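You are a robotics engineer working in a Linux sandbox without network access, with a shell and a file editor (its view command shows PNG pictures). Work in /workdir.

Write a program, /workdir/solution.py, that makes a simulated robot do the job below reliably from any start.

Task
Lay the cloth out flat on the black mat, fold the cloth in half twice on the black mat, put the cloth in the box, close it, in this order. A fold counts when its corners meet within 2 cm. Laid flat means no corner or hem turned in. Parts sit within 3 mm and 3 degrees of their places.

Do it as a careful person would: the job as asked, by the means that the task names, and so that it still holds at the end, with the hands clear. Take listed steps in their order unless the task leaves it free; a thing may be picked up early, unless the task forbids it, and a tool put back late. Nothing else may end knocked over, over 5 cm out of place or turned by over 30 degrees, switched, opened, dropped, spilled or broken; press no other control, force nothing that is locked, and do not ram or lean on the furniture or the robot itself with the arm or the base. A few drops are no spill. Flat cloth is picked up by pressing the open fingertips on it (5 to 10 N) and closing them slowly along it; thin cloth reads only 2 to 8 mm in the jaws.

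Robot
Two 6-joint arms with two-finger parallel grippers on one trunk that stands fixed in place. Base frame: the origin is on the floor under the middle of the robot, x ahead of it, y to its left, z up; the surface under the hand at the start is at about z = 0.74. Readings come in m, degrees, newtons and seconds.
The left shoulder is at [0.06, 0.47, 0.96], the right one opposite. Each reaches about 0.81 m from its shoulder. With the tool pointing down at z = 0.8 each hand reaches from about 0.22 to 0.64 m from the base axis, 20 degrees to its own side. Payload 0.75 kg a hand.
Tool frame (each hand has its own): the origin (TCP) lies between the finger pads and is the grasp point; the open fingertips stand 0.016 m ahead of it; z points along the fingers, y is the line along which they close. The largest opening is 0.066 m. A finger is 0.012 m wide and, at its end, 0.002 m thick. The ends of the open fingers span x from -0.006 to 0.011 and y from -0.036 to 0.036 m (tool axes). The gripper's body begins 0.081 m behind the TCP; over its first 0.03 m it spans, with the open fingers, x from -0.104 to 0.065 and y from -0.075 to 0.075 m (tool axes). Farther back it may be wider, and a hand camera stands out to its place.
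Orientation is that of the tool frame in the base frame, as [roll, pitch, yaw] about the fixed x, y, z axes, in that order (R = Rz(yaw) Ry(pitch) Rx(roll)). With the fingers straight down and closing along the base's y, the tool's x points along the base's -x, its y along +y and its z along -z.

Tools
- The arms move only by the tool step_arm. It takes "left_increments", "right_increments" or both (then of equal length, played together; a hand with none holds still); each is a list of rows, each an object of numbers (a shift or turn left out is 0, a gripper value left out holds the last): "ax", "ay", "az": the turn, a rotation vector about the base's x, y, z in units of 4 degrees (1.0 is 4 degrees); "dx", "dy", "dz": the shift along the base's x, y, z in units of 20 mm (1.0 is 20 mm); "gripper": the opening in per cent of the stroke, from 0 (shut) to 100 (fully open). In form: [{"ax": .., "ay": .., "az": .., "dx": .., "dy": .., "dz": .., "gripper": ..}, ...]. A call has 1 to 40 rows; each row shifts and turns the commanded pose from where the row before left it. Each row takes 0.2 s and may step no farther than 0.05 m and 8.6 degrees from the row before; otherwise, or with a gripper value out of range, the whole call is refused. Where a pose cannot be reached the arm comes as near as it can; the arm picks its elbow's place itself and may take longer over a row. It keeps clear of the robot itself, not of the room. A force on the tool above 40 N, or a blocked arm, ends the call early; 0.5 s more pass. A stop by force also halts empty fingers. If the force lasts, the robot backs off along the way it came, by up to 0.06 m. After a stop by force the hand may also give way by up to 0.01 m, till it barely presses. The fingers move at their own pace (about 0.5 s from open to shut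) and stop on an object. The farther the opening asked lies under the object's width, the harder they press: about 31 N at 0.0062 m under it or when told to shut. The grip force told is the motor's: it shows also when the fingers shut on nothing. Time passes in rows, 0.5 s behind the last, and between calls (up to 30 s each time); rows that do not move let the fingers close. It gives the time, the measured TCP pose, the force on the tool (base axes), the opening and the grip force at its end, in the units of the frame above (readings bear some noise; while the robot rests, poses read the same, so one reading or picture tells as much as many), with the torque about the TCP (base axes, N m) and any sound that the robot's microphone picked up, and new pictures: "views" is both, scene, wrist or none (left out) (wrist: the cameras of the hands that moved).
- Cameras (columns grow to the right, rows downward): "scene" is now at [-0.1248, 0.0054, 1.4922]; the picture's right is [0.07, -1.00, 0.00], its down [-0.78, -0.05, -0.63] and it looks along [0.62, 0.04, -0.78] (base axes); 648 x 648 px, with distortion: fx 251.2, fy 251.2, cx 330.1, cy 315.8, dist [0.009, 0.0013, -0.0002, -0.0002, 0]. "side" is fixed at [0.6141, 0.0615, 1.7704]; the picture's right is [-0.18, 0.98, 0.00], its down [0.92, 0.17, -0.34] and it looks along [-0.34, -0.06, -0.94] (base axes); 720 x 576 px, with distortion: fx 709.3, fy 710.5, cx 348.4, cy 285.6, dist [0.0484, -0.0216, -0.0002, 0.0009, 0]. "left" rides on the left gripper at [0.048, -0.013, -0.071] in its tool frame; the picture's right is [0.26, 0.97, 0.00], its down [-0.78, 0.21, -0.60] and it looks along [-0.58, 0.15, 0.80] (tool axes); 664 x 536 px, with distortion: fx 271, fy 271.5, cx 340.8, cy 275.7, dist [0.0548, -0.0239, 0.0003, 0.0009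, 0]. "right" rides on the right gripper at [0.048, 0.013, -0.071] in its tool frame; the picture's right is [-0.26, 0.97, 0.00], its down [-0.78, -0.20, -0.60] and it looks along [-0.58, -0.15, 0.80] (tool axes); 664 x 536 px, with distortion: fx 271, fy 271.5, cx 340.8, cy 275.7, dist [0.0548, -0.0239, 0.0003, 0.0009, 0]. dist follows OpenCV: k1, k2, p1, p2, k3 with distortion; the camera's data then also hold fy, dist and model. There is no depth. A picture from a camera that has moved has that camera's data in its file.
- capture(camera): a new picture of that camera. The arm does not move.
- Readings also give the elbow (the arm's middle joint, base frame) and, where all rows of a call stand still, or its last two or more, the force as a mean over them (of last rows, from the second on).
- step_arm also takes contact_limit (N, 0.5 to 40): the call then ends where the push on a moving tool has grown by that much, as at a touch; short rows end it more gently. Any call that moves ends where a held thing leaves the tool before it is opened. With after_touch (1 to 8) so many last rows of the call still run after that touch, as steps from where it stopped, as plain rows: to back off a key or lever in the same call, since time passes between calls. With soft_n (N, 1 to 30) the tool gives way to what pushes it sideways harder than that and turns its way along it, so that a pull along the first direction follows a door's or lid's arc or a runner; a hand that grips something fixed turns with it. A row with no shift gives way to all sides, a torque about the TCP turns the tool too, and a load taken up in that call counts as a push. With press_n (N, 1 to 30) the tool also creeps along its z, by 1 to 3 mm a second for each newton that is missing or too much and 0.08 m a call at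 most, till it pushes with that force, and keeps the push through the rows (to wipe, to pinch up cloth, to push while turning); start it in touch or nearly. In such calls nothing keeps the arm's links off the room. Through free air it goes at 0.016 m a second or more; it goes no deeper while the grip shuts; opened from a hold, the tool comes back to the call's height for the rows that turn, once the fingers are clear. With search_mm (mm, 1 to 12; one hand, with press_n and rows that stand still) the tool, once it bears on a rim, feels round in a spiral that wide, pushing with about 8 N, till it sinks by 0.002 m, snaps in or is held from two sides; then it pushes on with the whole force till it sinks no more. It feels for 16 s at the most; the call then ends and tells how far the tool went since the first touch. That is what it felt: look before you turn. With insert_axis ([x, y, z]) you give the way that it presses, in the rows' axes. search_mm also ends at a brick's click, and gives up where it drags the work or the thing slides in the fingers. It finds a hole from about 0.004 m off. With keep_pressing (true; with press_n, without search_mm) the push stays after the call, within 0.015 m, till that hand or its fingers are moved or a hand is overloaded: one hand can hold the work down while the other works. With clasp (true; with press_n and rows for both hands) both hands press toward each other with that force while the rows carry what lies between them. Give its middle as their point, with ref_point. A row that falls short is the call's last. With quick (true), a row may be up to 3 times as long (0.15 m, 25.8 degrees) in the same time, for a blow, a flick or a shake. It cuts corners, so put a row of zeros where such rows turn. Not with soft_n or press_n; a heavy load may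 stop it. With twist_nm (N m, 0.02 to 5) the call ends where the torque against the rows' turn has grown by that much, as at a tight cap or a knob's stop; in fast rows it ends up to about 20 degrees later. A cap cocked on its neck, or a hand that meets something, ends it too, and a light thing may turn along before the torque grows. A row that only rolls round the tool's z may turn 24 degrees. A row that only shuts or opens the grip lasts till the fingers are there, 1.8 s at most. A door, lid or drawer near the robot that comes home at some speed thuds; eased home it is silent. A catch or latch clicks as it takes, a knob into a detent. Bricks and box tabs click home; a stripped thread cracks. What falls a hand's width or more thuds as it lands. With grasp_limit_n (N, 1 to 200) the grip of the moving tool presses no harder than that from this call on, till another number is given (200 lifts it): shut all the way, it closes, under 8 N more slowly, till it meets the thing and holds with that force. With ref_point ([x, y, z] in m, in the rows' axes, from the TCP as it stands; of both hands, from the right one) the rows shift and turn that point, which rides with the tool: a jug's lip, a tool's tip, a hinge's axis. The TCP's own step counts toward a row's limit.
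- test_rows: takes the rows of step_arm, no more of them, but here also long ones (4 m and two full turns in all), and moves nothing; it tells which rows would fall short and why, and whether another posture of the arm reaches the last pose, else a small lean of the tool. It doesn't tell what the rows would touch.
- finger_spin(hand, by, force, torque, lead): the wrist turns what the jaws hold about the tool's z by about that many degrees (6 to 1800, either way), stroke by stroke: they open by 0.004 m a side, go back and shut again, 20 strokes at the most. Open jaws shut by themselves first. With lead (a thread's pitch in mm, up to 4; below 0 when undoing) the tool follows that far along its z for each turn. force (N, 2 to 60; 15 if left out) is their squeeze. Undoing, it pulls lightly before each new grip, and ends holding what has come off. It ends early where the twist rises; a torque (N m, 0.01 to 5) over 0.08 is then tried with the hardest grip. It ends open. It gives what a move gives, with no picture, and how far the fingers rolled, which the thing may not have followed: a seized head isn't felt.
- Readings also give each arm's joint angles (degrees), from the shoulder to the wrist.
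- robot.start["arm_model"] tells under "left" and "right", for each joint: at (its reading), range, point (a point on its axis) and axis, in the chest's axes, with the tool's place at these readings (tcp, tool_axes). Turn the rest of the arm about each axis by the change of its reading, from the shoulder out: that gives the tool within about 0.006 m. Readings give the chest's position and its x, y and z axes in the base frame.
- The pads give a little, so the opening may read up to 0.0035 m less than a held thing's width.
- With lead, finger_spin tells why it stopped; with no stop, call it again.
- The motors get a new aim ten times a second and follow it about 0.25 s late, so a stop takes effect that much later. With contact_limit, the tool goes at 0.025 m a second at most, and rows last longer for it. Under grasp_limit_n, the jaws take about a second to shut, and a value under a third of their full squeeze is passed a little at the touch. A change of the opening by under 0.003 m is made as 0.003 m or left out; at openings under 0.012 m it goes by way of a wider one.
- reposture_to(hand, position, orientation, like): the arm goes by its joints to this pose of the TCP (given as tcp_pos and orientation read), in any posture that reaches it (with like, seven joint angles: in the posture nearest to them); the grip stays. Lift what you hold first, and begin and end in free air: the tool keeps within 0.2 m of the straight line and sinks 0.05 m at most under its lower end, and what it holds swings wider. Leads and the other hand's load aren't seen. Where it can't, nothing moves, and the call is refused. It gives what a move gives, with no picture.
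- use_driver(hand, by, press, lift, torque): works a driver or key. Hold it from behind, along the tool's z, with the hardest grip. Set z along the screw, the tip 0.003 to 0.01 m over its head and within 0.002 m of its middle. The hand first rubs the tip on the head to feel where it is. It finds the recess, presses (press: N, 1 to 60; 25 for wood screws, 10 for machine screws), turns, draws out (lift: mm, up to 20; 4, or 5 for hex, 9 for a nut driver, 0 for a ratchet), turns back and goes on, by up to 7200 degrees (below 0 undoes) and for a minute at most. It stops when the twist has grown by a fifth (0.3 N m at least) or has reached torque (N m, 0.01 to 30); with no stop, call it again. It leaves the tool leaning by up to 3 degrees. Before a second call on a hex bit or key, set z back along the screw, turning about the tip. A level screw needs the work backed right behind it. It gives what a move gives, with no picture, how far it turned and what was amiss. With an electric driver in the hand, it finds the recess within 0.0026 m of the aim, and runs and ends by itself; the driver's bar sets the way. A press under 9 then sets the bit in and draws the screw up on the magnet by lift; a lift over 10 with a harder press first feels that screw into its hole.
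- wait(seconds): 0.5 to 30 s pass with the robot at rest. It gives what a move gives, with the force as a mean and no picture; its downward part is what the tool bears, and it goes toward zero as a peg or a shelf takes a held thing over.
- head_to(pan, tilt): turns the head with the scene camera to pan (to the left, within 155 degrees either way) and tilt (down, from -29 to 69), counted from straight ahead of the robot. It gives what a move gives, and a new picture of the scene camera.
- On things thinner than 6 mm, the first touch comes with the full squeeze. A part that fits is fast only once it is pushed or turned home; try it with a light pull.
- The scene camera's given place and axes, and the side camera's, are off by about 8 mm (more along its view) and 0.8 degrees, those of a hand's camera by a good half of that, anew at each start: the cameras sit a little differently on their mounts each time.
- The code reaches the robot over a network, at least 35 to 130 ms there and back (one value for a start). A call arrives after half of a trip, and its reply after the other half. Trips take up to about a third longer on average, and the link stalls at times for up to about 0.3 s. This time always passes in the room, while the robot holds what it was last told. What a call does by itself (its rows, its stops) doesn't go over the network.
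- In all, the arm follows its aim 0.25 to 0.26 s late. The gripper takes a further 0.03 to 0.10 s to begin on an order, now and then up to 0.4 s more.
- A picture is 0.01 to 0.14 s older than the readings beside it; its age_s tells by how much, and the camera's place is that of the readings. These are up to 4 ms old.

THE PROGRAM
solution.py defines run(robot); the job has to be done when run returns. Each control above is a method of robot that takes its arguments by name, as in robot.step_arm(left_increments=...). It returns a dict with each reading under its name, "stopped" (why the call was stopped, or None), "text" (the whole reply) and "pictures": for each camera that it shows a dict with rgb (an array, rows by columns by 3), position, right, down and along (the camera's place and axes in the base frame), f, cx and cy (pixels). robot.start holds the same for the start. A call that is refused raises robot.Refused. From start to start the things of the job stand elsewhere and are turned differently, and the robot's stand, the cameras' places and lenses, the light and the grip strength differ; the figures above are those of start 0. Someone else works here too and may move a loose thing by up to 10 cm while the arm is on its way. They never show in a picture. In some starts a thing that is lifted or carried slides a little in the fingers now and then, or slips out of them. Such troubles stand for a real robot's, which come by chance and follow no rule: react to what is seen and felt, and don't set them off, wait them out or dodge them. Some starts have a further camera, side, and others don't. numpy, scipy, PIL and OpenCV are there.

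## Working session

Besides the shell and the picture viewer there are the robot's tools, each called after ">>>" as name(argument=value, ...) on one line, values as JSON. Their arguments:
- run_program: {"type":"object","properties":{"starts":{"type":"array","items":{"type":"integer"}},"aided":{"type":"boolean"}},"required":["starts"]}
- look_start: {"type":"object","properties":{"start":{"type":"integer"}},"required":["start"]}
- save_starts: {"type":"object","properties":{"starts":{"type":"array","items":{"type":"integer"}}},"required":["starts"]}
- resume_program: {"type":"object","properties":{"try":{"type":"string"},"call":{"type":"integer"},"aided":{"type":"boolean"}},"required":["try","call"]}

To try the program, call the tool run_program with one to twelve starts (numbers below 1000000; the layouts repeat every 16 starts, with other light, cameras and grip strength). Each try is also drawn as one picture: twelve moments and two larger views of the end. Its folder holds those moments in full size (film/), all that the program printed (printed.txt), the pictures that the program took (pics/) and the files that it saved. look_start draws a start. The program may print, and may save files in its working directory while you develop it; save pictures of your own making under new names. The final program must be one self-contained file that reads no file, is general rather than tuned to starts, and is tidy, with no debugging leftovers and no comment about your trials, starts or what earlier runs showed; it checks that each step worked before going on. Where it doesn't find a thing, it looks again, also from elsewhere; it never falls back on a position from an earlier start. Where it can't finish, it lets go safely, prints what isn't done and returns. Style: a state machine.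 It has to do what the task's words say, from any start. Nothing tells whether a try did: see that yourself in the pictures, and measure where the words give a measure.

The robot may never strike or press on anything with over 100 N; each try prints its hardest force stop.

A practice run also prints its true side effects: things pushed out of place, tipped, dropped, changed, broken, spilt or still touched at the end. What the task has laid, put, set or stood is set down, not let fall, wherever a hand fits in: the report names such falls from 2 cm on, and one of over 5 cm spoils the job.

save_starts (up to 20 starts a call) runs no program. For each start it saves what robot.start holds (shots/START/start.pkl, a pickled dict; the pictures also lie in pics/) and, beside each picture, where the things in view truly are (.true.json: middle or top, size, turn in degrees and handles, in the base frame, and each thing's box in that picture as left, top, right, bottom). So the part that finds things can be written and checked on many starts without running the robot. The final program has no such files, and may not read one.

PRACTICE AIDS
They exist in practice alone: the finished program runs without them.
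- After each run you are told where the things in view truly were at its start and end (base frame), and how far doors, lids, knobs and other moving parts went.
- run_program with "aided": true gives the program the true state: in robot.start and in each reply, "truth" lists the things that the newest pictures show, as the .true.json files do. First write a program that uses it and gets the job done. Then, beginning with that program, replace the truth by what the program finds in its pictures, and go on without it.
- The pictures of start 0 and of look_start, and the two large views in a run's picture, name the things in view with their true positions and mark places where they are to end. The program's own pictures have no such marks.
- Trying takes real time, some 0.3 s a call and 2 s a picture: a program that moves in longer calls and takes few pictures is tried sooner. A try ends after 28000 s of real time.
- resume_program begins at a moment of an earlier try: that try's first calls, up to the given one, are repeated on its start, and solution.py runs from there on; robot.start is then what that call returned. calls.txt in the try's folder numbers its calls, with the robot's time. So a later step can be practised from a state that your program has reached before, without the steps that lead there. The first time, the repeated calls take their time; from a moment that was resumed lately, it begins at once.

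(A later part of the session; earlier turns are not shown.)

```bash
cd /workdir; cat dev/devhdr.py dev/common.py dev/lab.py
```

```text
import pickle, builtins, time as _time
np.set_printoptions(precision=4, suppress=True, linewidth=170)
LOG = open("log.txt", "w")
def log(*a): builtins.print(*a, file=LOG, flush=True)
def thing(r, n):
    t = [t for t in r.get('truth', []) if t['name'] == n]
    return t[0] if t else None

def survey(rig, room):
    rig.park(opening=0.0)
    rig.take(rig.robot.head_to(pan=0, tilt=45))
    scene = rig.look('scene')
    places = {k: fit_place([scene], k, search_block(scene, k), (8, 4))[0] for k in ('lid', 'box')}
    S = [(k, scene) for k in places]
    c = {k: at_height(p, 0.76) for k, p in places.items()}
    near = {'left': 'box', 'right': 'lid'}
    for d, lean, roll in ((0.42, 35, 0), (0.34, 20, 65), (0.30, -8, 40), (0.36, 5, -20), (0.33, 20, -70), (0.27, 10, 0)):
        poses = {}
        for s in SIDES:
            for l in range(lean, 60, 4):
                poses[s] = rig.viewpoint(s, c[near[s]], d, l, roll * SIGN[s])
                if rig.arms[s].margin(*poses[s]) > 2: break
        rig.swing(poses, rest=2)
        S += [(near[s], rig.look(s)) for s in SIDES]
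    for s in SIDES:
        rig.park()
        for d, roll in ((0.36, 0), (0.32, 50), (0.32, -50)):
            for l in range(0, 70, 3):
                pose = rig.viewpoint(s, c[near[OTHER[s]]], d, l, roll)
                if rig.arms[s].margin(*pose) > 2: break
            else: continue
            rig.swing({s: pose}, rest=2)
            S.append((near[OTHER[s]], rig.look(s)))
    rig.park()
    found, agrees = calibrate(rig, S, places)
    found['lid'][2] = handle_heading([rig.place_view(v) for k, v in S if k == 'lid' and v.name == 'right'], found['lid'])
    room.places = found
    log('survey', found, np.array(agrees) * 1)

def state_of(rig, room):
    return dict(arms={s: (a.offsets, a.mount, a.shift, a.given_mount, a.slack) for s, a in rig.arms.items()}, scene=rig.scene_error, places=room.places)

def restore(robot, st, start):
    robot.start = dict(start, **{k: v for k, v in robot.start.items() if k != 'pictures'})

def move_lid(rig, room, side, goal):
    lid = room.places['lid']
    closing = room.natural(side, lid, lid[2] + 90)
    grip = room.pose(side, at_height(lid, TABLE + 0.019), closing, 0.05, without=('lid',), level=False)
    log('lid grip', grip and lean_of(grip))
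    rig.swing({side: raised(grip, 0.10)}, opening=0.05)
    rig.go({side: raised(grip, 0.03)}); rig.settle({side: grip})
    a = rig.arms[side]
    rig.play({side: [(a.goal, 0.008, 0.0)] * 5})
    log('lid held', a.opening, rig.reply[side + '_grip_force'])
    twist = wrap(goal[2] - lid[2], 90)
    Z = rot_z(twist)
    put = (at_height(goal, 0) + Z @ (grip[0] - at_height(lid, 0)), Z @ grip[1])
    log('put margin', a.margin(*put))
    rig.follow({side: [raised(grip, 0.035), raised(put, 0.035)]}, step=0.02)
    log('carried', a.opening, (a.p - put[0]) * 1000)
    rig.go({side: put}, step=0.008)
    log('put', a.opening, (a.p - put[0]) * 1000, a.force)
    rig.play({side: [(a.goal, 0.05, 0.0)] * 4})
    rig.go({side: raised(put, 0.1)})
    room.places['lid'] = np.r_[goal[:2], lid[2] + twist]

def touch_down(rig, poses, force=7.0):
    rig.settle({s: raised(p, 0.012) for s, p in poses.items()}, within=0.002, tries=2)
    rig.go({s: raised(p, -0.001) for s, p in poses.items()}, step=0.005, contact=True)
    for _ in range(4):
        z = {s: rig.arms[s].p[2] for s in poses}
        for s in poses: rig.arms[s].goal = rig.arms[s].q.copy()
        rig.play({s: [(rig.arms[s].goal, None, force)] * 2 for s in poses}, contact=True)
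        dz = {s: z[s] - rig.arms[s].p[2] for s in poses}
        log('  touch', {s: (round(dz[s] * 1000, 1), ((rig.arms[s].p - poses[s][0]) * 1000).round(1), rig.arms[s].force) for s in poses})
        if max(dz.values()) < 0.0012: break

def pinch(rig, poses, opening, force=7.0, rows=10):
    rig.go({s: raised(p, 0.05) for s, p in poses.items()}, opening=opening)
    touch_down(rig, poses, force)
    rig.play({s: [(rig.arms[s].goal, o, force) for o in np.r_[np.linspace(opening, 0, rows + 1)[1:], 0, 0]] for s in poses}, contact=True)
    log('  pinched', {s: (rig.arms[s].opening, rig.reply[s + '_grip_force'], ((rig.arms[s].p - poses[s][0]) * 1000).round(1)) for s in poses})

def release(rig, sides, opening=0.04, up=0.08):
    rig.play({s: [(rig.arms[s].goal, o, 0.0) for o in np.r_[np.linspace(0.008, opening, 4), opening]] for s in sides})
    rig.go({s: raised(rig.arms[s].pose_at(rig.arms[s].goal), up) for s in sides}, step=0.015)

def cloth_truth(rig, cam='side'):
    r = rig.robot.capture(camera=cam); t = thing(r, 'cloth')
    log('truth t=%.0f' % r.get('time', -1), t and (t['own_corners'], t['lies_open'], t['top_z']))
    return t

def carry(rig, room, routes, closing, **k):
    R = {}
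    for s, pts in routes.items():
        R[s] = []
        for p in pts:
            pose = room.pose(s, np.asarray(p, float), closing[s], level=False)
            if pose is None: log('NO POSE', s, p); raise Trouble('pose')
            R[s].append(pose)
    ok = rig.follow(R, **k)
    log('  carried', ok, {s: (tip_of((rig.arms[s].p, rig.arms[s].R)).round(3), rig.arms[s].opening, round(lean_of(R[s][-1]))) for s in routes}, rig.stopped or '')
    return ok

def save_state(rig, room, tag='state', extra=None):
    arms = {}
    for s, a in rig.arms.items():
        d = dict(a.__dict__); d['lens'] = {k: v for k, v in a.lens.items() if k != 'rgb'}; arms[s] = d
    pickle.dump(dict(arms=arms, scene=rig.scene_error, places=room.places, extra=extra, t=rig.reply['time']), open(tag + '.pkl', 'wb'))
    log('SAVED', tag, 'time', rig.reply['time'])

def load_state(robot):
    import base64
    st = pickle.loads(base64.b64decode(STATE))
    rig = Rig.__new__(Rig); rig.robot = robot; rig.arms = {}; rig.scene_error = st['scene']; rig.stopped = None
    for s, d in st['arms'].items():
        a = Arm.__new__(Arm); a.__dict__.update(d); rig.arms[s] = a
    rig.take(robot.wait(seconds=0.5))
    for a in rig.arms.values(): a.rebase()
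    room = Room(rig); room.places = st['places']
    return rig, room, st['extra']

def yellow(view):
    im = balanced(view)
    return ((im[..., 0] - im[..., 2]) > 0.35 * im[..., 0] + 0.15) & (im[..., 1] > 0.72 * im[..., 0]) & view.free

def corner_dir(view, m, c):
    a = np.radians(np.arange(0, 360, 10)); d = np.c_[np.cos(a), np.sin(a)]
    v = np.mean([sample(view, m.astype(np.float32), np.c_[c[:2] + d * r, np.full(36, c[2])])[0] for r in (0.015, 0.025, 0.035)], axis=0)
    return v.mean(), unit(v @ d)

def gpose(room, s, g, h, opening, slack=(0, 15, -15, 30, -30, 45, -45, 60, -60, 90), least=0):
    for dh in slack:
        cl = room.natural(s, g, h + dh)
        pose = room.pose(s, at_height(g, TABLE), cl, opening, least=least)
        if pose: return pose, cl
    return None, None

def tips(rig): return {s: tip_of((a.p, a.R)) for s, a in rig.arms.items()}

def topview(view, centre, half=0.06, px=400, z=0.742):
    g = np.stack(np.meshgrid(np.linspace(half, -half, px), np.linspace(half, -half, px), indexing='ij'), -1).reshape(-1, 2) + np.asarray(centre)[:2]
    v, seen = sample(view, view.rgb, np.c_[g, np.full(len(g), z)])
    return (v * seen[:, None]).reshape(px, px, 3)[..., ::-1].astype(np.uint8).copy()

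SHOTS = []
def shot(im, text=''):
    im = im.copy(); cv2.putText(im, text, (4, 18), 0, 0.6, (0, 0, 255), 2); SHOTS.append(im); cv2.imwrite('shot%02d.png' % len(SHOTS), im)

def peek(rig, room, targets, dist=0.20):
    poses = {}
    for s, c in targets.items():
        for l in range(0, 60, 4):
            poses[s] = rig.viewpoint(s, at_height(c, TABLE), dist, l, 0)
            if rig.arms[s].margin(*poses[s]) > 2 and room.clearance(*poses[s]) > 0.01: break
    rig.swing(poses, rest=2)
    return {s: rig.look(s) for s in targets}

def corner_in(view, guess, outward):
    o = Outline([view]); p = o.points[np.linalg.norm(o.points - guess[:2], axis=1) < 0.05]
    return p[np.argmax(p @ outward)]

def pinch(rig, poses, opening, force=7.0, rows=8):
    rig.go({s: raised(p, 0.05) for s, p in poses.items()}, opening=opening)
    touch_down(rig, poses, force)
    ok = rig.play({s: [(rig.arms[s].goal, o, force) for o in np.r_[np.linspace(opening, 0, rows + 1)[1:], 0, 0]] for s in poses}, contact=True)
    if not ok:
        log('  STOPPED', rig.stopped, rig.reply['text'][:300])
        ok = rig.play({s: [(rig.arms[s].goal, 0.0, force)] * 3 for s in poses}, contact=True)
    log('  pinched', {s: (rig.arms[s].opening, rig.reply[s + '_grip_force'], ((rig.arms[s].p - poses[s][0]) * 1000).round(1)) for s in poses})

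def shut(rig, sides, opening, force=7.0):
    for _ in range(8):
        now = {s: min(opening, rig.arms[s].opening) for s in sides}
        n = max(1, math.ceil(max(now.values()) / 0.006))
        if rig.play({s: [(rig.arms[s].goal, o, force) for o in np.r_[np.linspace(now[s], 0, n + 1)[1:], 0, 0]] for s in sides}, contact=True): break
        log('   shut stopped', rig.stopped[:60], [rig.arms[s].opening for s in sides])

def pinch(rig, poses, opening, force=7.0):
    rig.go({s: raised(p, 0.04) for s, p in poses.items()}, opening=opening)
    touch_down(rig, poses, force)
    shut(rig, list(poses), opening, force)
    log('  pinched', {s: (rig.arms[s].opening, rig.reply[s + '_grip_force'], ((rig.arms[s].p - poses[s][0]) * 1000).round(1)) for s in poses})

def slide(rig, shifts, openings, force, n=10):
    """pressed on the mat, shift the hands while the jaws go from openings[0] to openings[1]"""
    base = {s: (rig.arms[s].p.copy(), rig.arms[s].R.copy()) for s in shifts}
    ts = list(np.arange(1, n + 1) / n) + [1.0]
    t0 = rig.reply['time']
    for _ in range(6):
        ok = rig.play({s: [(rig.arms[s].joints_for(base[s][0] + at_height(shifts[s] * t, 0), base[s][1]), None if openings is None else openings[0] + (openings[1] - openings[0]) * t, force) for t in ts] for s in shifts}, contact=True)
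        if ok: break
        log('   slide stopped', rig.stopped[:60])
        k = int(rig.stopped.split('row ')[1].split()[0].strip(':,')) if 'row ' in rig.stopped else 1
        ts = ts[min(k, len(ts) - 1):]
    log('  slid', {s: (((rig.arms[s].p - base[s][0]) * 1000).round(1), (shifts[s] * 1000).round(1), rig.arms[s].opening) for s in shifts})

def show_corners(rig, room, oc, pairs, text):
    for idx in pairs:
        V = peek(rig, room, {s: oc[i] for s, i in idx.items()})
        for s, i in idx.items(): shot(topview(V[s], oc[i]), '%s c%d' % (text, i))
def mosaic(views,c,half=0.21,px=420,z=0.743):
    g=np.stack(np.meshgrid(np.linspace(half,-half,px),np.linspace(half,-half,px),indexing='ij'),-1).reshape(-1,2)+c
    P=np.c_[g,np.full(len(g),z)]; best=np.full(len(g),1e9); out=np.zeros((len(g),3))
    for v in views:
        im=balanced(v); val,seen=sample(v,im,P); gain=2.9/np.median(im[yellowness(v)>0.3][:,0]) if (yellowness(v)>0.3).sum()>50 else 1
        cost=np.linalg.norm(P[:,:2]-v.C[:2],axis=1)+(5 if v.name=='scene' else 0); cost[~seen]=1e9
        k=cost<best; out[k]=val[k]*gain; best[k]=cost[k]
    return np.clip(out*72,0,255).reshape(px,px,3)[...,::-1].astype(np.uint8).copy(), lambda p:(int((half-(p[1]-c[1]))/(2*half)*px),int((half-(p[0]-c[0]))/(2*half)*px))

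class Lab:
    def __init__(s, rig, room):
        s.rig, s.room, s.h = rig, room, Hands(rig, room); s.n = 0
    def truth(s, text=''):
        for cam in ('side', 'scene'):
            try: t = thing(s.rig.robot.capture(camera=cam), 'cloth')
            except s.rig.robot.Refused: continue
            if t: break
        s.t = t; s.oc = oc = np.array(t['own_corners'])
        log('TRUTH', text, 't=%.0f' % s.rig.reply['time'], 'open', t['lies_open'], 'top', t['top_z'], t['own_corners'], 'sides', [round(norm(oc[i] - oc[i - 1]), 3) for i in range(4)], 'max', round(max(norm(a - b) for a in oc for b in oc), 3))
        return oc
    def view_pose(s, side, target, dist, roll=0, beside=None, least=0):
        for l in range(least, 70, 4):
            pose = s.rig.viewpoint(side, at_height(target, TABLE), dist, l, roll)
            if s.rig.arms[side].margin(*pose) > 2 and s.room.clearance(*pose) > 0.02 and pose[0][1] * SIGN[side] > (beside if beside is not None else -9): return pose
        return None
    def snap(s, text, half=0.2):
        rig = s.rig; rig.park(); oc = s.truth(text); c = np.array(s.t['centre'][:2])
        views = []
        for dx in ((-0.10, 0.06) if s.t['lies_open'] > 0.40 else (-0.05,)):
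            poses = {}
            for side in SIDES:
                t = c + [dx, 0.03 * SIGN[side]]
                poses[side] = s.view_pose(side, t, 0.42, heading(t - rig.arms[side].shoulder[:2]) * 0.8, beside=c[1] * SIGN[side] + 0.11)
            poses = {k: p for k, p in poses.items() if p}
            rig.swing(poses, rest=1); views += [rig.look(side) for side in poses]
        s.n += 1
        pickle.dump(dict(views=[{k: v for k, v in w.__dict__.items() if k not in ('relative', 'yellow')} for w in views], truth=s.t, places=s.room.places), open('snap%02d.pkl' % s.n, 'wb'))
        im, px = mosaic(views, c, half, 480)
        for i, p in enumerate(oc): cv2.circle(im, px(p), 2, (0, 0, 255), -1); cv2.putText(im, str(i), (px(p)[0] + 4 + 9 * (i % 2), px(p)[1] + 12 * (i // 2)), 0, 0.45, (255, 255, 255), 1)
        shot(im, '%s %.2f' % (text, s.t['lies_open'])); s.views = views
        return oc
    def side_shot(s, text):
        shot(s.rig.look('scene').rgb[130:430, 190:490, ::-1].repeat(2, 0).repeat(2, 1), text)
    def ordered(s):
        """near-left, near-right, far-right, far-left"""
        oc = s.oc[:, :2]
        k = int(np.argmin([(oc[i] + oc[i - 1])[0] for i in range(4)])); idx = [(k - 1) % 4, k, (k + 1) % 4, (k + 2) % 4]
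        if oc[idx[0], 1] < oc[idx[1], 1]: idx = [idx[1], idx[0], idx[3], idx[2]]
        return oc[idx]
    def lane(s, span):
        return min(0.0, square(s.room.places['box'], BOX_HALF)[:, 1].min() - 0.075 - span / 2)
    def upright(s, side, tip, opening=0.0):
        return s.room.pose(side, np.asarray(tip, float), s.h.closing[side], opening) or s.h.carrying(side, tip)

def quad(o):
    c = o.corners(); log('QUAD', c.round(3).tolist(), [round(norm(c[i] - c[i - 1]), 3) for i in range(4)]); return c

def _cu(s, side, text):
    v = s.rig.look(side); u = v.project(s.h.tip(side))[0].astype(int)
    shot(cv2.resize(v.rgb[u[1] - 150:u[1] + 150, u[0] - 150:u[0] + 150, ::-1], None, fx=1.5, fy=1.5), text)
Lab.close_up = _cu

def _near(s, p, text, side='left'):
    s.rig.park([OTHER[side]]); pose = s.view_pose(side, p, 0.2); s.rig.swing({side: pose}, rest=2); v = s.rig.look(side)
    im = topview(v, p, 0.06, 480, 0.746)
    for i, q in enumerate(s.oc):
        u = v.on_plane(v.project(q), 0.746)[0][:2]; x = (int((0.06 - (u[1] - p[1])) * 4000), int((0.06 - (u[0] - p[0])) * 4000))
        cv2.circle(im, x, 2, (0, 0, 255), -1); cv2.putText(im, str(i), (x[0] + 4, x[1]), 0, 0.5, (255, 255, 255), 1)
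    shot(im, text)
Lab.near = _near
```

```bash
cd /workdir; for f in z w v u s e30 e31; do echo "#### $f"; cat dev/$f.py; done
```

```text
#### z
def once(s, corners, yaw=-90.0, P=(0.255, 0.125), offset=0.0):
    hands, room = s.hands, s.room
    middles = {"left": (corners[0] + corners[3]) / 2, "right": (corners[1] + corners[2]) / 2}
    line = unit(middles["left"] - middles["right"])
    grips = [room.grip(side, middles[side] - SIGN[side] * line * 0.012 + across(line) * offset, across(line), 0.05) for side in SIDES]
    if not hands.pinch(grips, lift=0.01): hands.let_go(SIDES); return False
    span = hands.span(); mid = (hands.tip('left') + hands.tip('right'))[:2] / 2
    h0 = heading(hands.tip("left") - hands.tip("right")); twist = wrap(90 + yaw - h0)
    u = direction(yaw); v = across(u)
    end = np.array(P) + u * (s.HALF - 0.006) + v * s.HALF
    start = end - u * 0.215
    c0 = dict(hands.closing)
    way = [(mid, 0.86, 0), (mid, 0.92, 0)] + [(mid + (start - mid) * t, 0.92, twist * t) for t in (0.25, 0.5, 0.75, 1)]
    way += [(end - u * a, z, twist) for a, z in ((0.19, 0.875), (0.06, 0.785), (0, 0.755))]
    route = {k: [] for k in SIDES}
    for p, z, a in way:
        for k in SIDES:
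            hands.closing[k] = c0[k] + a
            route[k].append(hands.carrying(k, at_height(p + SIGN[k] * direction(h0 + a) * span / 2, z)))
    log('apart', [round(room.apart({'left': a, 'right': b}), 3) for a, b in zip(route['left'], route['right']) if a and b])
    log('leans', {k: [p and round(lean_of(p)) for p in r] for k, r in route.items()})
    hands.keep_going({k: r[:-3] for k, r in route.items()}, step=0.015, twist=4.0)
    JOB.truth('hang1')
    hands.keep_going({k: r[-3:] for k, r in route.items()}, step=0.015)
    hands.let_go(SIDES, 0.045)
    return True
Folder.once = once


def lean_grip(room, side, point, inward, opening, bite, layers, least=0):
    middle = point + inward * (bite - opening / 2)
    closing = room.natural(side, middle, heading(inward))
    pose = room.pose(side, at_height(middle, TABLE), closing, opening, least=least)
    pose = room.pose(side, at_height(middle + unit(pose[1][:2, 2]) * min(1, lean_of(pose) / 10) * 0.005, TABLE), closing, opening, least=least)
    return Grip(side, pose, closing, opening, inward, layers)

def twice(s, c, bite=0.035, release='pressed', skew=30, pitch=0):
    hands, room, rig = s.hands, s.room, s.rig
    d = unit(c[0] + c[1] - c[2] - c[3]); e = unit(c[3] - c[2])
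    inward = {'left': direction(heading(d) + skew), 'right': direction(heading(d) - skew)}
    src = {'left': c[3], 'right': c[2]}; dst = {'left': c[0], 'right': c[1]}
    grips = [lean_grip(room, k, src[k] - e * SIGN[k] * 0.009, inward[k], bite + 0.012, bite, 2) for k in SIDES]
    log('grips', [(round(g.closing), round(lean_of(g.pose))) for g in grips], room.apart({g.side: g.at(0) for g in grips}))
    if not hands.pinch(grips, lift=0.01): hands.let_go(SIDES); return False
    JOB.close_up('left', 'P'); JOB.close_up('right', 'A'); JOB.truth('held')
    H = {k: src[k] - e * SIGN[k] * 0.009 + inward[k] * bite for k in SIDES}
    mirror = lambda v: v - 2 * d * (v @ d)
    G = {k: dst[k] + mirror(H[k] - src[k]) for k in SIDES}
    out = {k: -mirror(inward[k]) for k in SIDES}
    closing = {g.side: g.closing for g in grips}
    route = [{side: hands.pose(side) for side in SIDES}]
    for t, z in ((0.12, 0.04), (0.33, 0.085), (0.5, 0.10), (0.7, 0.085), (0.88, 0.05), (1, 0.018)):
        axes = {k: leaned(hand_axes(closing[k] - SIGN[k] * 2 * skew * t), -d, pitch * t) for k in SIDES}
        route.append(room.pair({k: at_height(H[k] + (G[k] - H[k]) * t, TABLE + z) for k in SIDES}, axes, route[-1], 'left'))
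    log('  leans', [[round(lean_of(b[k])) for k in SIDES] for b in route])
    hands.keep_going({side: [poses[side] for poses in route[1:4]] for side in SIDES}, step=0.012, twist=4.0); JOB.truth('apex'); JOB.side_shot('apex')
    hands.keep_going({side: [poses[side] for poses in route[4:]] for side in SIDES}, step=0.012, twist=4.0)
    rig.settle(route[-1]); JOB.truth('over'); JOB.close_up('left', 'P'); JOB.close_up('right', 'A')
    if release == 'pressed':
        land = {k: raised(route[-1][k], -0.012) for k in SIDES}
        hands.touch_down(land, 3.0, settle=False)
        opens = np.linspace(0, 0.04, 9)
        hands.rub({k: [((land[k][0] + at_height(out[k] * o / 2, 0), land[k][1]), o) for o in opens] for k in SIDES}, 3.0)
        JOB.truth('open'); JOB.close_up('left', 'P'); JOB.close_up('right', 'A')
        hands.lift_off(SIDES)
    else:
        hands.let_go(SIDES, 0.03)
    return True
Folder.twice = twice

def real_tips(o):
    c = o.corners(); out = []
    for i in range(4):
        w = unit(unit(c[i] - c[i - 1]) + unit(c[i] - c[(i + 1) % 4]))
        out.append(o.rim[np.argmax(o.rim @ w)] + w * 0.002)
    log('TIPS', np.round(out, 3).tolist())
    return np.array(out)

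def slide_box(rig, room, goal):
    box = room.places['box']; way = np.asarray(goal) - box[:2]; a = rig.arms['left']
    u = max((direction(box[2] + 90 * k) for k in range(4)), key=lambda u: u @ way)
    closing = room.natural('left', box[:2] + u * 0.1055, heading(u))
    ends = [room.pose('left', at_height(p + u * 0.1055, TABLE + BOX_HEIGHT - 0.022), closing, 0.035, without=('box',)) for p in (box[:2], np.asarray(goal))]
    log('box grip', [e and lean_of(e) for e in ends])
    rig.swing({'left': raised(ends[0], 0.08)}, 0.035); rig.go({'left': raised(ends[0], 0.035)}); rig.settle({'left': ends[0]})
    rig.play({'left': [(a.goal, 0.0, 0.0)] * 4}); log('box held', a.opening, rig.reply['left_grip_force'], a.force)
    put = (ends[0][0] + at_height(way, 0), ends[0][1])
    rig.follow({'left': [raised(ends[0], 0.003), raised(put, 0.003)]}, step=0.015, contact=True); log('slid', a.opening, (a.p - put[0]) * 1000, a.force, rig.stopped)
    rig.go({'left': put}, contact=True); rig.play({'left': [(a.goal, 0.03, 0.0)] * 4}, contact=True); rig.go({'left': raised(put, 0.08)})
    room.places['box'] = np.r_[goal, box[2]]
    log('box truth', thing(rig.robot.capture(camera='scene'), 'cloth box'))
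#### w
def finger_pose(room, side, point, push, opening, rise):
    """the pushing finger's inner face at point, facing `push`; the other finger `rise` higher"""
    middle = point + push * opening / 2
    closing = room.natural(side, middle, heading(push))
    return tilted(room.pose(side, at_height(middle, TABLE), closing, opening), push, rise, opening)

def glide(hands, side, pose, shift, force, openings=None, n=8):
    path = [((pose[0] + at_height(shift * t, 0), pose[1]), None if openings is None else openings[0] + (openings[1] - openings[0]) * t) for t in np.linspace(0, 1, n + 1)]
    hands.rub({side: path}, force)

def tamp(L, side, start, shift, opening=0.06, rise=0.012, force=4.0):
    h, rig = L.h, L.rig; pose = finger_pose(L.room, side, np.array(start), unit(shift), opening, rise)
    rig.swing({side: raised(pose, 0.06)}, opening); h.touch_down({side: pose}, force)
    glide(h, side, pose, np.array(shift), force); L.truth('tamped')
    back = (h.pose(side)[0] - at_height(unit(shift) * 0.006, -0.004), pose[1])
    rig.follow({side: [back, raised(back, 0.06)]}, step=0.01)

def drag(L, side, start, shift, force=3.0):
    h, rig = L.h, L.rig; start = np.array(start)
    pose = L.room.pose(side, at_height(start, TABLE + 0.004), L.room.natural(side, start, heading(shift)))
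    rig.swing({side: raised(pose, 0.06)}, 0.0); h.touch_down({side: pose}, force)
    glide(h, side, pose, np.array(shift), force); L.truth('dragged')
    rig.go({side: raised(h.pose(side), 0.06)}, step=0.01)

def squeeze(L, side, middle, line, to, force=5.0):
    h, rig = L.h, L.rig; middle = np.array(middle)
    pose = L.room.pose(side, at_height(middle, TABLE), L.room.natural(side, middle, line), 0.066)
    rig.swing({side: raised(pose, 0.06)}, 0.066); h.touch_down({side: pose}, force)
    glide(h, side, pose, np.zeros(2), force, (0.066, to)); L.truth('squeezed %.4f' % rig.arms[side].opening); L.close_up(side, 'squeezed')
    return pose

def check(L, text, side='left'):
    L.truth(text); L.near(L.oc[:, :2].mean(0), text, side)
#### v
def squeeze_grip(room, side, tip, out, inset):
    return room.grip(side, tip - out * inset, across(out), 0.066)

def stow(L, tip, out, inset=0.02, shift=0.0):
    h, room, rig = L.h, L.room, L.rig
    rig.park(['right'])
    grip = squeeze_grip(room, 'left', tip, out, inset)
    if not h.pinch([grip], lift=0.012): h.let_go(['left']); return False
    L.close_up('left', 'held %.4f' % rig.arms['left'].opening); L.truth('held')
    length = CLOTH / 2 * math.sqrt(2) - inset
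    box = room.places['box']
    way = max((direction(box[2] + 45.0 + 90.0 * k) for k in range(4)), key=lambda way: way @ out)
    top = TABLE + BOX_HEIGHT + length + 0.03
    p = h.tip('left')[:2]
    h.carry({'left': [at_height(p - out * 0.02, 0.83), at_height(p - out * 0.09, 0.93), at_height(p - out * 0.1, top)]}, step=0.015)
    L.truth('hang %s' % rig.arms['left'].opening); L.side_shot('hang')
    h.closing['left'] += wrap(heading(way) - heading(out))
    floor = TABLE + 0.004
    at = lambda s, z: at_height(box[:2] + way * (s + shift), floor + z)
    h.carry({'left': [at(-0.07, top - floor), at(-0.07, length + 0.01)]}, step=0.015, rest=3)
    L.truth('over'); shot(rig.look('scene').rgb[130:370, 120:360, ::-1].repeat(2, 0).repeat(2, 1), 'over')
    h.carry({'left': [at(-0.05, length - 0.025), at(0.02, 0.11)]}, step=0.012, without=('box',))
    shot(rig.look('scene').rgb[130:370, 120:360, ::-1].repeat(2, 0).repeat(2, 1), 'mid')
    h.carry({'left': [at(0.07, 0.045), at(0.085, 0.008)]}, step=0.012, without=('box',))
    L.truth('down')
    h.let_go(['left'], 0.02)
    L.truth('stowed')
    pose = L.view_pose('left', box[:2], 0.33); rig.swing({'left': pose}); shot(topview(rig.look('left'), box, 0.16, 480, 0.75), 'box')
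    return True
#### u
def level_poses(room, side, point, closing, opening):
    arm, out = room.rig.arms[side], []
    for flip in (0, 180):
        for lean in range(-36, 37, 3):
            R = hand_axes(closing + flip, lean)
            p = at_height(point, TABLE) - R @ [0.002, 0.0, TIP] + UP * 0.007 * abs(math.sin(math.radians(lean)))
            if arm.margin(p, R) > 2.5 and arm.margin(p + UP * 0.06, R) > 2.5 and room.clearance(p, R, opening) > 0.006: out.append((abs(lean), (p, R), closing + flip))
    return out

def both(room, points, closings, opening, gap=0.03):
    opts = {k: level_poses(room, k, points[k], closings[k], opening) for k in SIDES}
    for _, a, b in sorted(((a[0] ** 2 + b[0] ** 2, a, b) for a in opts['left'] for b in opts['right']), key=lambda x: x[0]):
        if room.apart({'left': a[1], 'right': b[1]}) > gap:
            return [Grip('left', a[1], a[2], opening, None, 1), Grip('right', b[1], b[2], opening, None, 1)]

def approach(self, grips):
    if len(grips) == 2 and norm(grips[0].pose[0] - grips[1].pose[0]) < 0.25:
        w = unit(grips[0].pose[0] - grips[1].pose[0])
        self.rig.swing({g.side: (g.pose[0] + UP * 0.1 + w * SIGN[g.side] * 0.06, g.pose[1]) for g in grips}, grips[0].opening, rest=0)
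        self.rig.go({g.side: raised(g.at(g.opening), 0.06) for g in grips}, rest=0)
    else:
        self.rig.swing({grip.side: raised(grip.at(grip.opening), 0.10) for grip in grips}, max(grip.opening for grip in grips), rest=0)
Hands.approach = approach

def twice(self, near, far, inset=0.005, fin=0.006, shift=0.0, travel=0.22, end=0.30, y=None, way_sign=-1, opening=0.05):
    hands, room = self.hands, self.room
    line = unit(far - near); along = across(line) * np.sign(across(line)[0] + 1e-3 * across(line)[1])
    grips = both(room, {'left': near + line * inset + along * shift, 'right': far - line * fin + along * shift}, {k: heading(along) for k in SIDES}, opening)
    log('grips', [(round(g.closing), round(lean_of(g.pose)), self.rig.arms[g.side].joints_for(*g.pose).round()) for g in grips], room.apart({g.side: g.pose for g in grips}))
    if not hands.pinch(grips, lift=0.025): hands.let_go(SIDES); return False
    JOB.close_up('left', 'hems %.4f' % self.rig.arms['left'].opening); JOB.close_up('right', 'fold %.4f' % self.rig.arms['right'].opening); JOB.truth('held')
    tips = {g.side: tip_of(g.pose) for g in grips}
    axes = {g.side: g.pose[1] for g in grips}
    middle = (tips["left"] + tips["right"]) / 2
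    y = middle[1] if y is None else y
    top, start = at_height(middle, 0.93), np.array([end - way_sign * travel, y, 0.93])
    way = [at_height(middle, 0.79), top, start]
    way += [np.array([end - way_sign * x, y, z]) for x, z in ((travel - 0.03, 0.875), (0.06, 0.785), (0, 0.76))]
    route = [{side: hands.pose(side) for side in SIDES}]
    for point in way:
        route.append(room.pair({side: point + (tips[side] - middle) * [1, 1, 0] for side in SIDES}, axes, route[-1], steady="left"))
    log('  leans', [[round(lean_of(b[k])) for k in SIDES] for b in route])
    for part in (route[1:-3], route[-3:]):
        hands.keep_going({side: [poses[side] for poses in part] for side in SIDES}, step=0.015, twist=4.0, rest=3)
        JOB.truth('fold2 %s' % [self.rig.arms[k].opening for k in SIDES]); JOB.side_shot('f2')
    hands.let_go(SIDES, 0.035)
    self.rig.go({k: (hands.pose(k)[0] + [0, SIGN[k] * 0.08, 0.03], hands.pose(k)[1]) for k in SIDES}, rest=0)
    return True
Folder.twice = twice

def edge_at(L, p, out):
    o = Outline([L.rig.look('left')]); q = o.rim[np.abs((o.rim - p) @ across(out)) < 0.02]; q = q[np.abs((q - p) @ out) < 0.03]
    return p + out * np.median((q - p) @ out)
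#### s
def twice(self, M, C, along, retreat=0.022, inset=0.001, fin=0.003, opening=0.036, start=0.05, end=-0.16, dry=False, slack=0.0):
    hands, room, rig = self.hands, self.room, self.rig
    line = -across(along)
    pts = {'left': M + line * inset, 'right': C - line * fin}
    grips = both(room, pts, {k: heading(along) for k in SIDES}, opening, 0.014)
    log('grips', [(round(g.closing), round(lean_of(g.pose)), rig.arms[g.side].joints_for(*g.pose).round()) for g in grips], room.apart({g.side: g.pose for g in grips}))
    tips = {g.side: tip_of(g.pose) for g in grips}; axes = {g.side: g.pose[1] for g in grips}
    middle = (tips["left"] + tips["right"]) / 2
    sgn = np.sign(end - start)
    way = [at_height(middle, 0.79), at_height(middle, 0.92), np.array([middle[0], start, 0.92])]
    way += [np.array([middle[0], y, z]) for y, z in ((start + sgn * 0.015, 0.88), (end - sgn * 0.08, 0.785), (end - sgn * 0.04, 0.76), (end, 0.753))]
    route = [{g.side: g.pose for g in grips}]
    for point in way:
        route.append(room.pair({side: point + (tips[side] - middle) * [1 - slack, 1 - slack, 0] for side in SIDES}, axes, route[-1], steady="left"))
    log('  leans', [[round(lean_of(b[k])) for k in SIDES] for b in route])
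    if dry: return
    left, right = grips
    moved = lambda pose, d: (pose[0] + at_height(d, 0), pose[1])
    rig.park(['left'])
    pose = moved(right.pose, -line * (retreat + 0.008))
    rig.swing({'right': raised(pose, 0.08)}, opening); hands.touch_down({'right': pose}, 5.0)
    glide(hands, 'right', pose, line * retreat, 5.0, n=4); JOB.truth('retreat')
    log('apart', room.apart({'left': left.pose, 'right': hands.pose('right')}))
    rig.swing({'left': raised(moved(left.pose, -line * 0.02 + along * 0.04), 0.10)}, opening); rig.go({'left': raised(left.pose, 0.03)})
    hands.touch_down({'left': left.pose}); JOB.close_up('left', 'down')
    hands.rub({'left': [(left.pose, o) for o in np.linspace(opening, 0.0, 9)]}); JOB.close_up('left', 'shut %.4f' % rig.arms['left'].opening)
    hands.keep_going({'left': [raised(left.pose, 0.004)]})
    hands.keep_going({'right': [raised(hands.pose('right'), 0.012), raised(right.pose, 0.014)]}, step=0.008); JOB.close_up('right', 'lifted')
    hands.touch_down({'right': right.pose}); JOB.close_up('right', 'down')
    hands.rub({'right': [(right.pose, o) for o in np.linspace(opening, 0.0, 9)]})
    hands.keep_going({g.side: [raised(g.pose, 0.03)] for g in grips}, step=0.01)
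    JOB.close_up('left', 'hems %.4f' % rig.arms['left'].opening); JOB.close_up('right', 'fold %.4f' % rig.arms['right'].opening); JOB.truth('held')
    if not all(map(hands.holds, SIDES)): hands.let_go(SIDES); return False
    for part in (route[1:4], route[4:6], route[6:]):
        hands.keep_going({side: [poses[side] for poses in part] for side in SIDES}, step=0.015, twist=4.0, rest=3)
        JOB.truth('fold2 %s' % [rig.arms[k].opening for k in SIDES]); JOB.side_shot('f2')
    hands.let_go(SIDES, 0.035)
    rig.go({k: (hands.pose(k)[0] + [0, SIGN[k] * 0.08, 0.03], hands.pose(k)[1]) for k in SIDES}, rest=0)
    return True
Folder.twice = twice

def midline(o):
    c = o.corners(); along = unit(c[0] + c[3] - c[1] - c[2]); line = -across(along); mid = c.mean(0)
    q = o.rim[np.abs((o.rim - mid) @ along) < 0.025]; d = (q - mid) @ line
    M, C = mid + line * np.median(d[d < 0]), mid + line * np.median(d[d > 0]); log('MID', M, C, along)
    return M, C, along
#### e30
def run(robot):
    global JOB
    rig, room, _ = load_state(robot); JOB = L = Lab(rig, room); F = Folder(rig, room, L.h); L.snap('f1')
    F.twice(*midline(Outline(L.views, 0.003)), start=0.10, end=-0.14); L.snap('fold2', 0.14); check(L, 'T'); rig.park(); save_state(rig, room, 'f2')
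#### e31
def trial(L, side, g, force, text, lift=0.04):
    h, rig = L.h, L.rig
    h.approach([g]); rig.play({side: [(rig.arms[side].goal, g.opening, 0.0)]})
    h.touch_down({side: g.at(g.opening)}, force); log('z', (rig.arms[side].p - g.at(g.opening)[0]) * 1000, rig.arms[side].force)
    L.close_up(side, 'down')
    h.rub({side: [(g.at(o), o) for o in np.linspace(g.opening, 0.0, 13)]}, force)
    h.keep_going({side: [raised(g.at(0.0), lift)]}, step=0.01)
    L.truth('%s %.4f' % (text, rig.arms[side].opening)); L.close_up(side, text)
    rig.go({side: raised(g.at(0.0), 0.008)}, step=0.01); h.let_go([side])

def run(robot):
    global JOB
    rig, room, c = load_state(robot); JOB = L = Lab(rig, room); oc = L.truth('f1')[:, :2]
    for side, p, closing, lean, force in (('right', oc[2] + [0.018, 0.04], 90, 30, 9.0), ('left', oc[1] + [0.018, -0.04], 90, 18, 14.0), ('right', np.array([0.28, -0.04]), 90, 36, 16.0)):
        rig.park([OTHER[side]])
        l, pose, cl = min(level_poses(room, side, p, closing, 0.05), key=lambda o: abs(o[0] - lean))
        trial(L, side, Grip(side, pose, cl, 0.05, None, 1), force, 'lean %d %d' % (l, force), 0.05)
```

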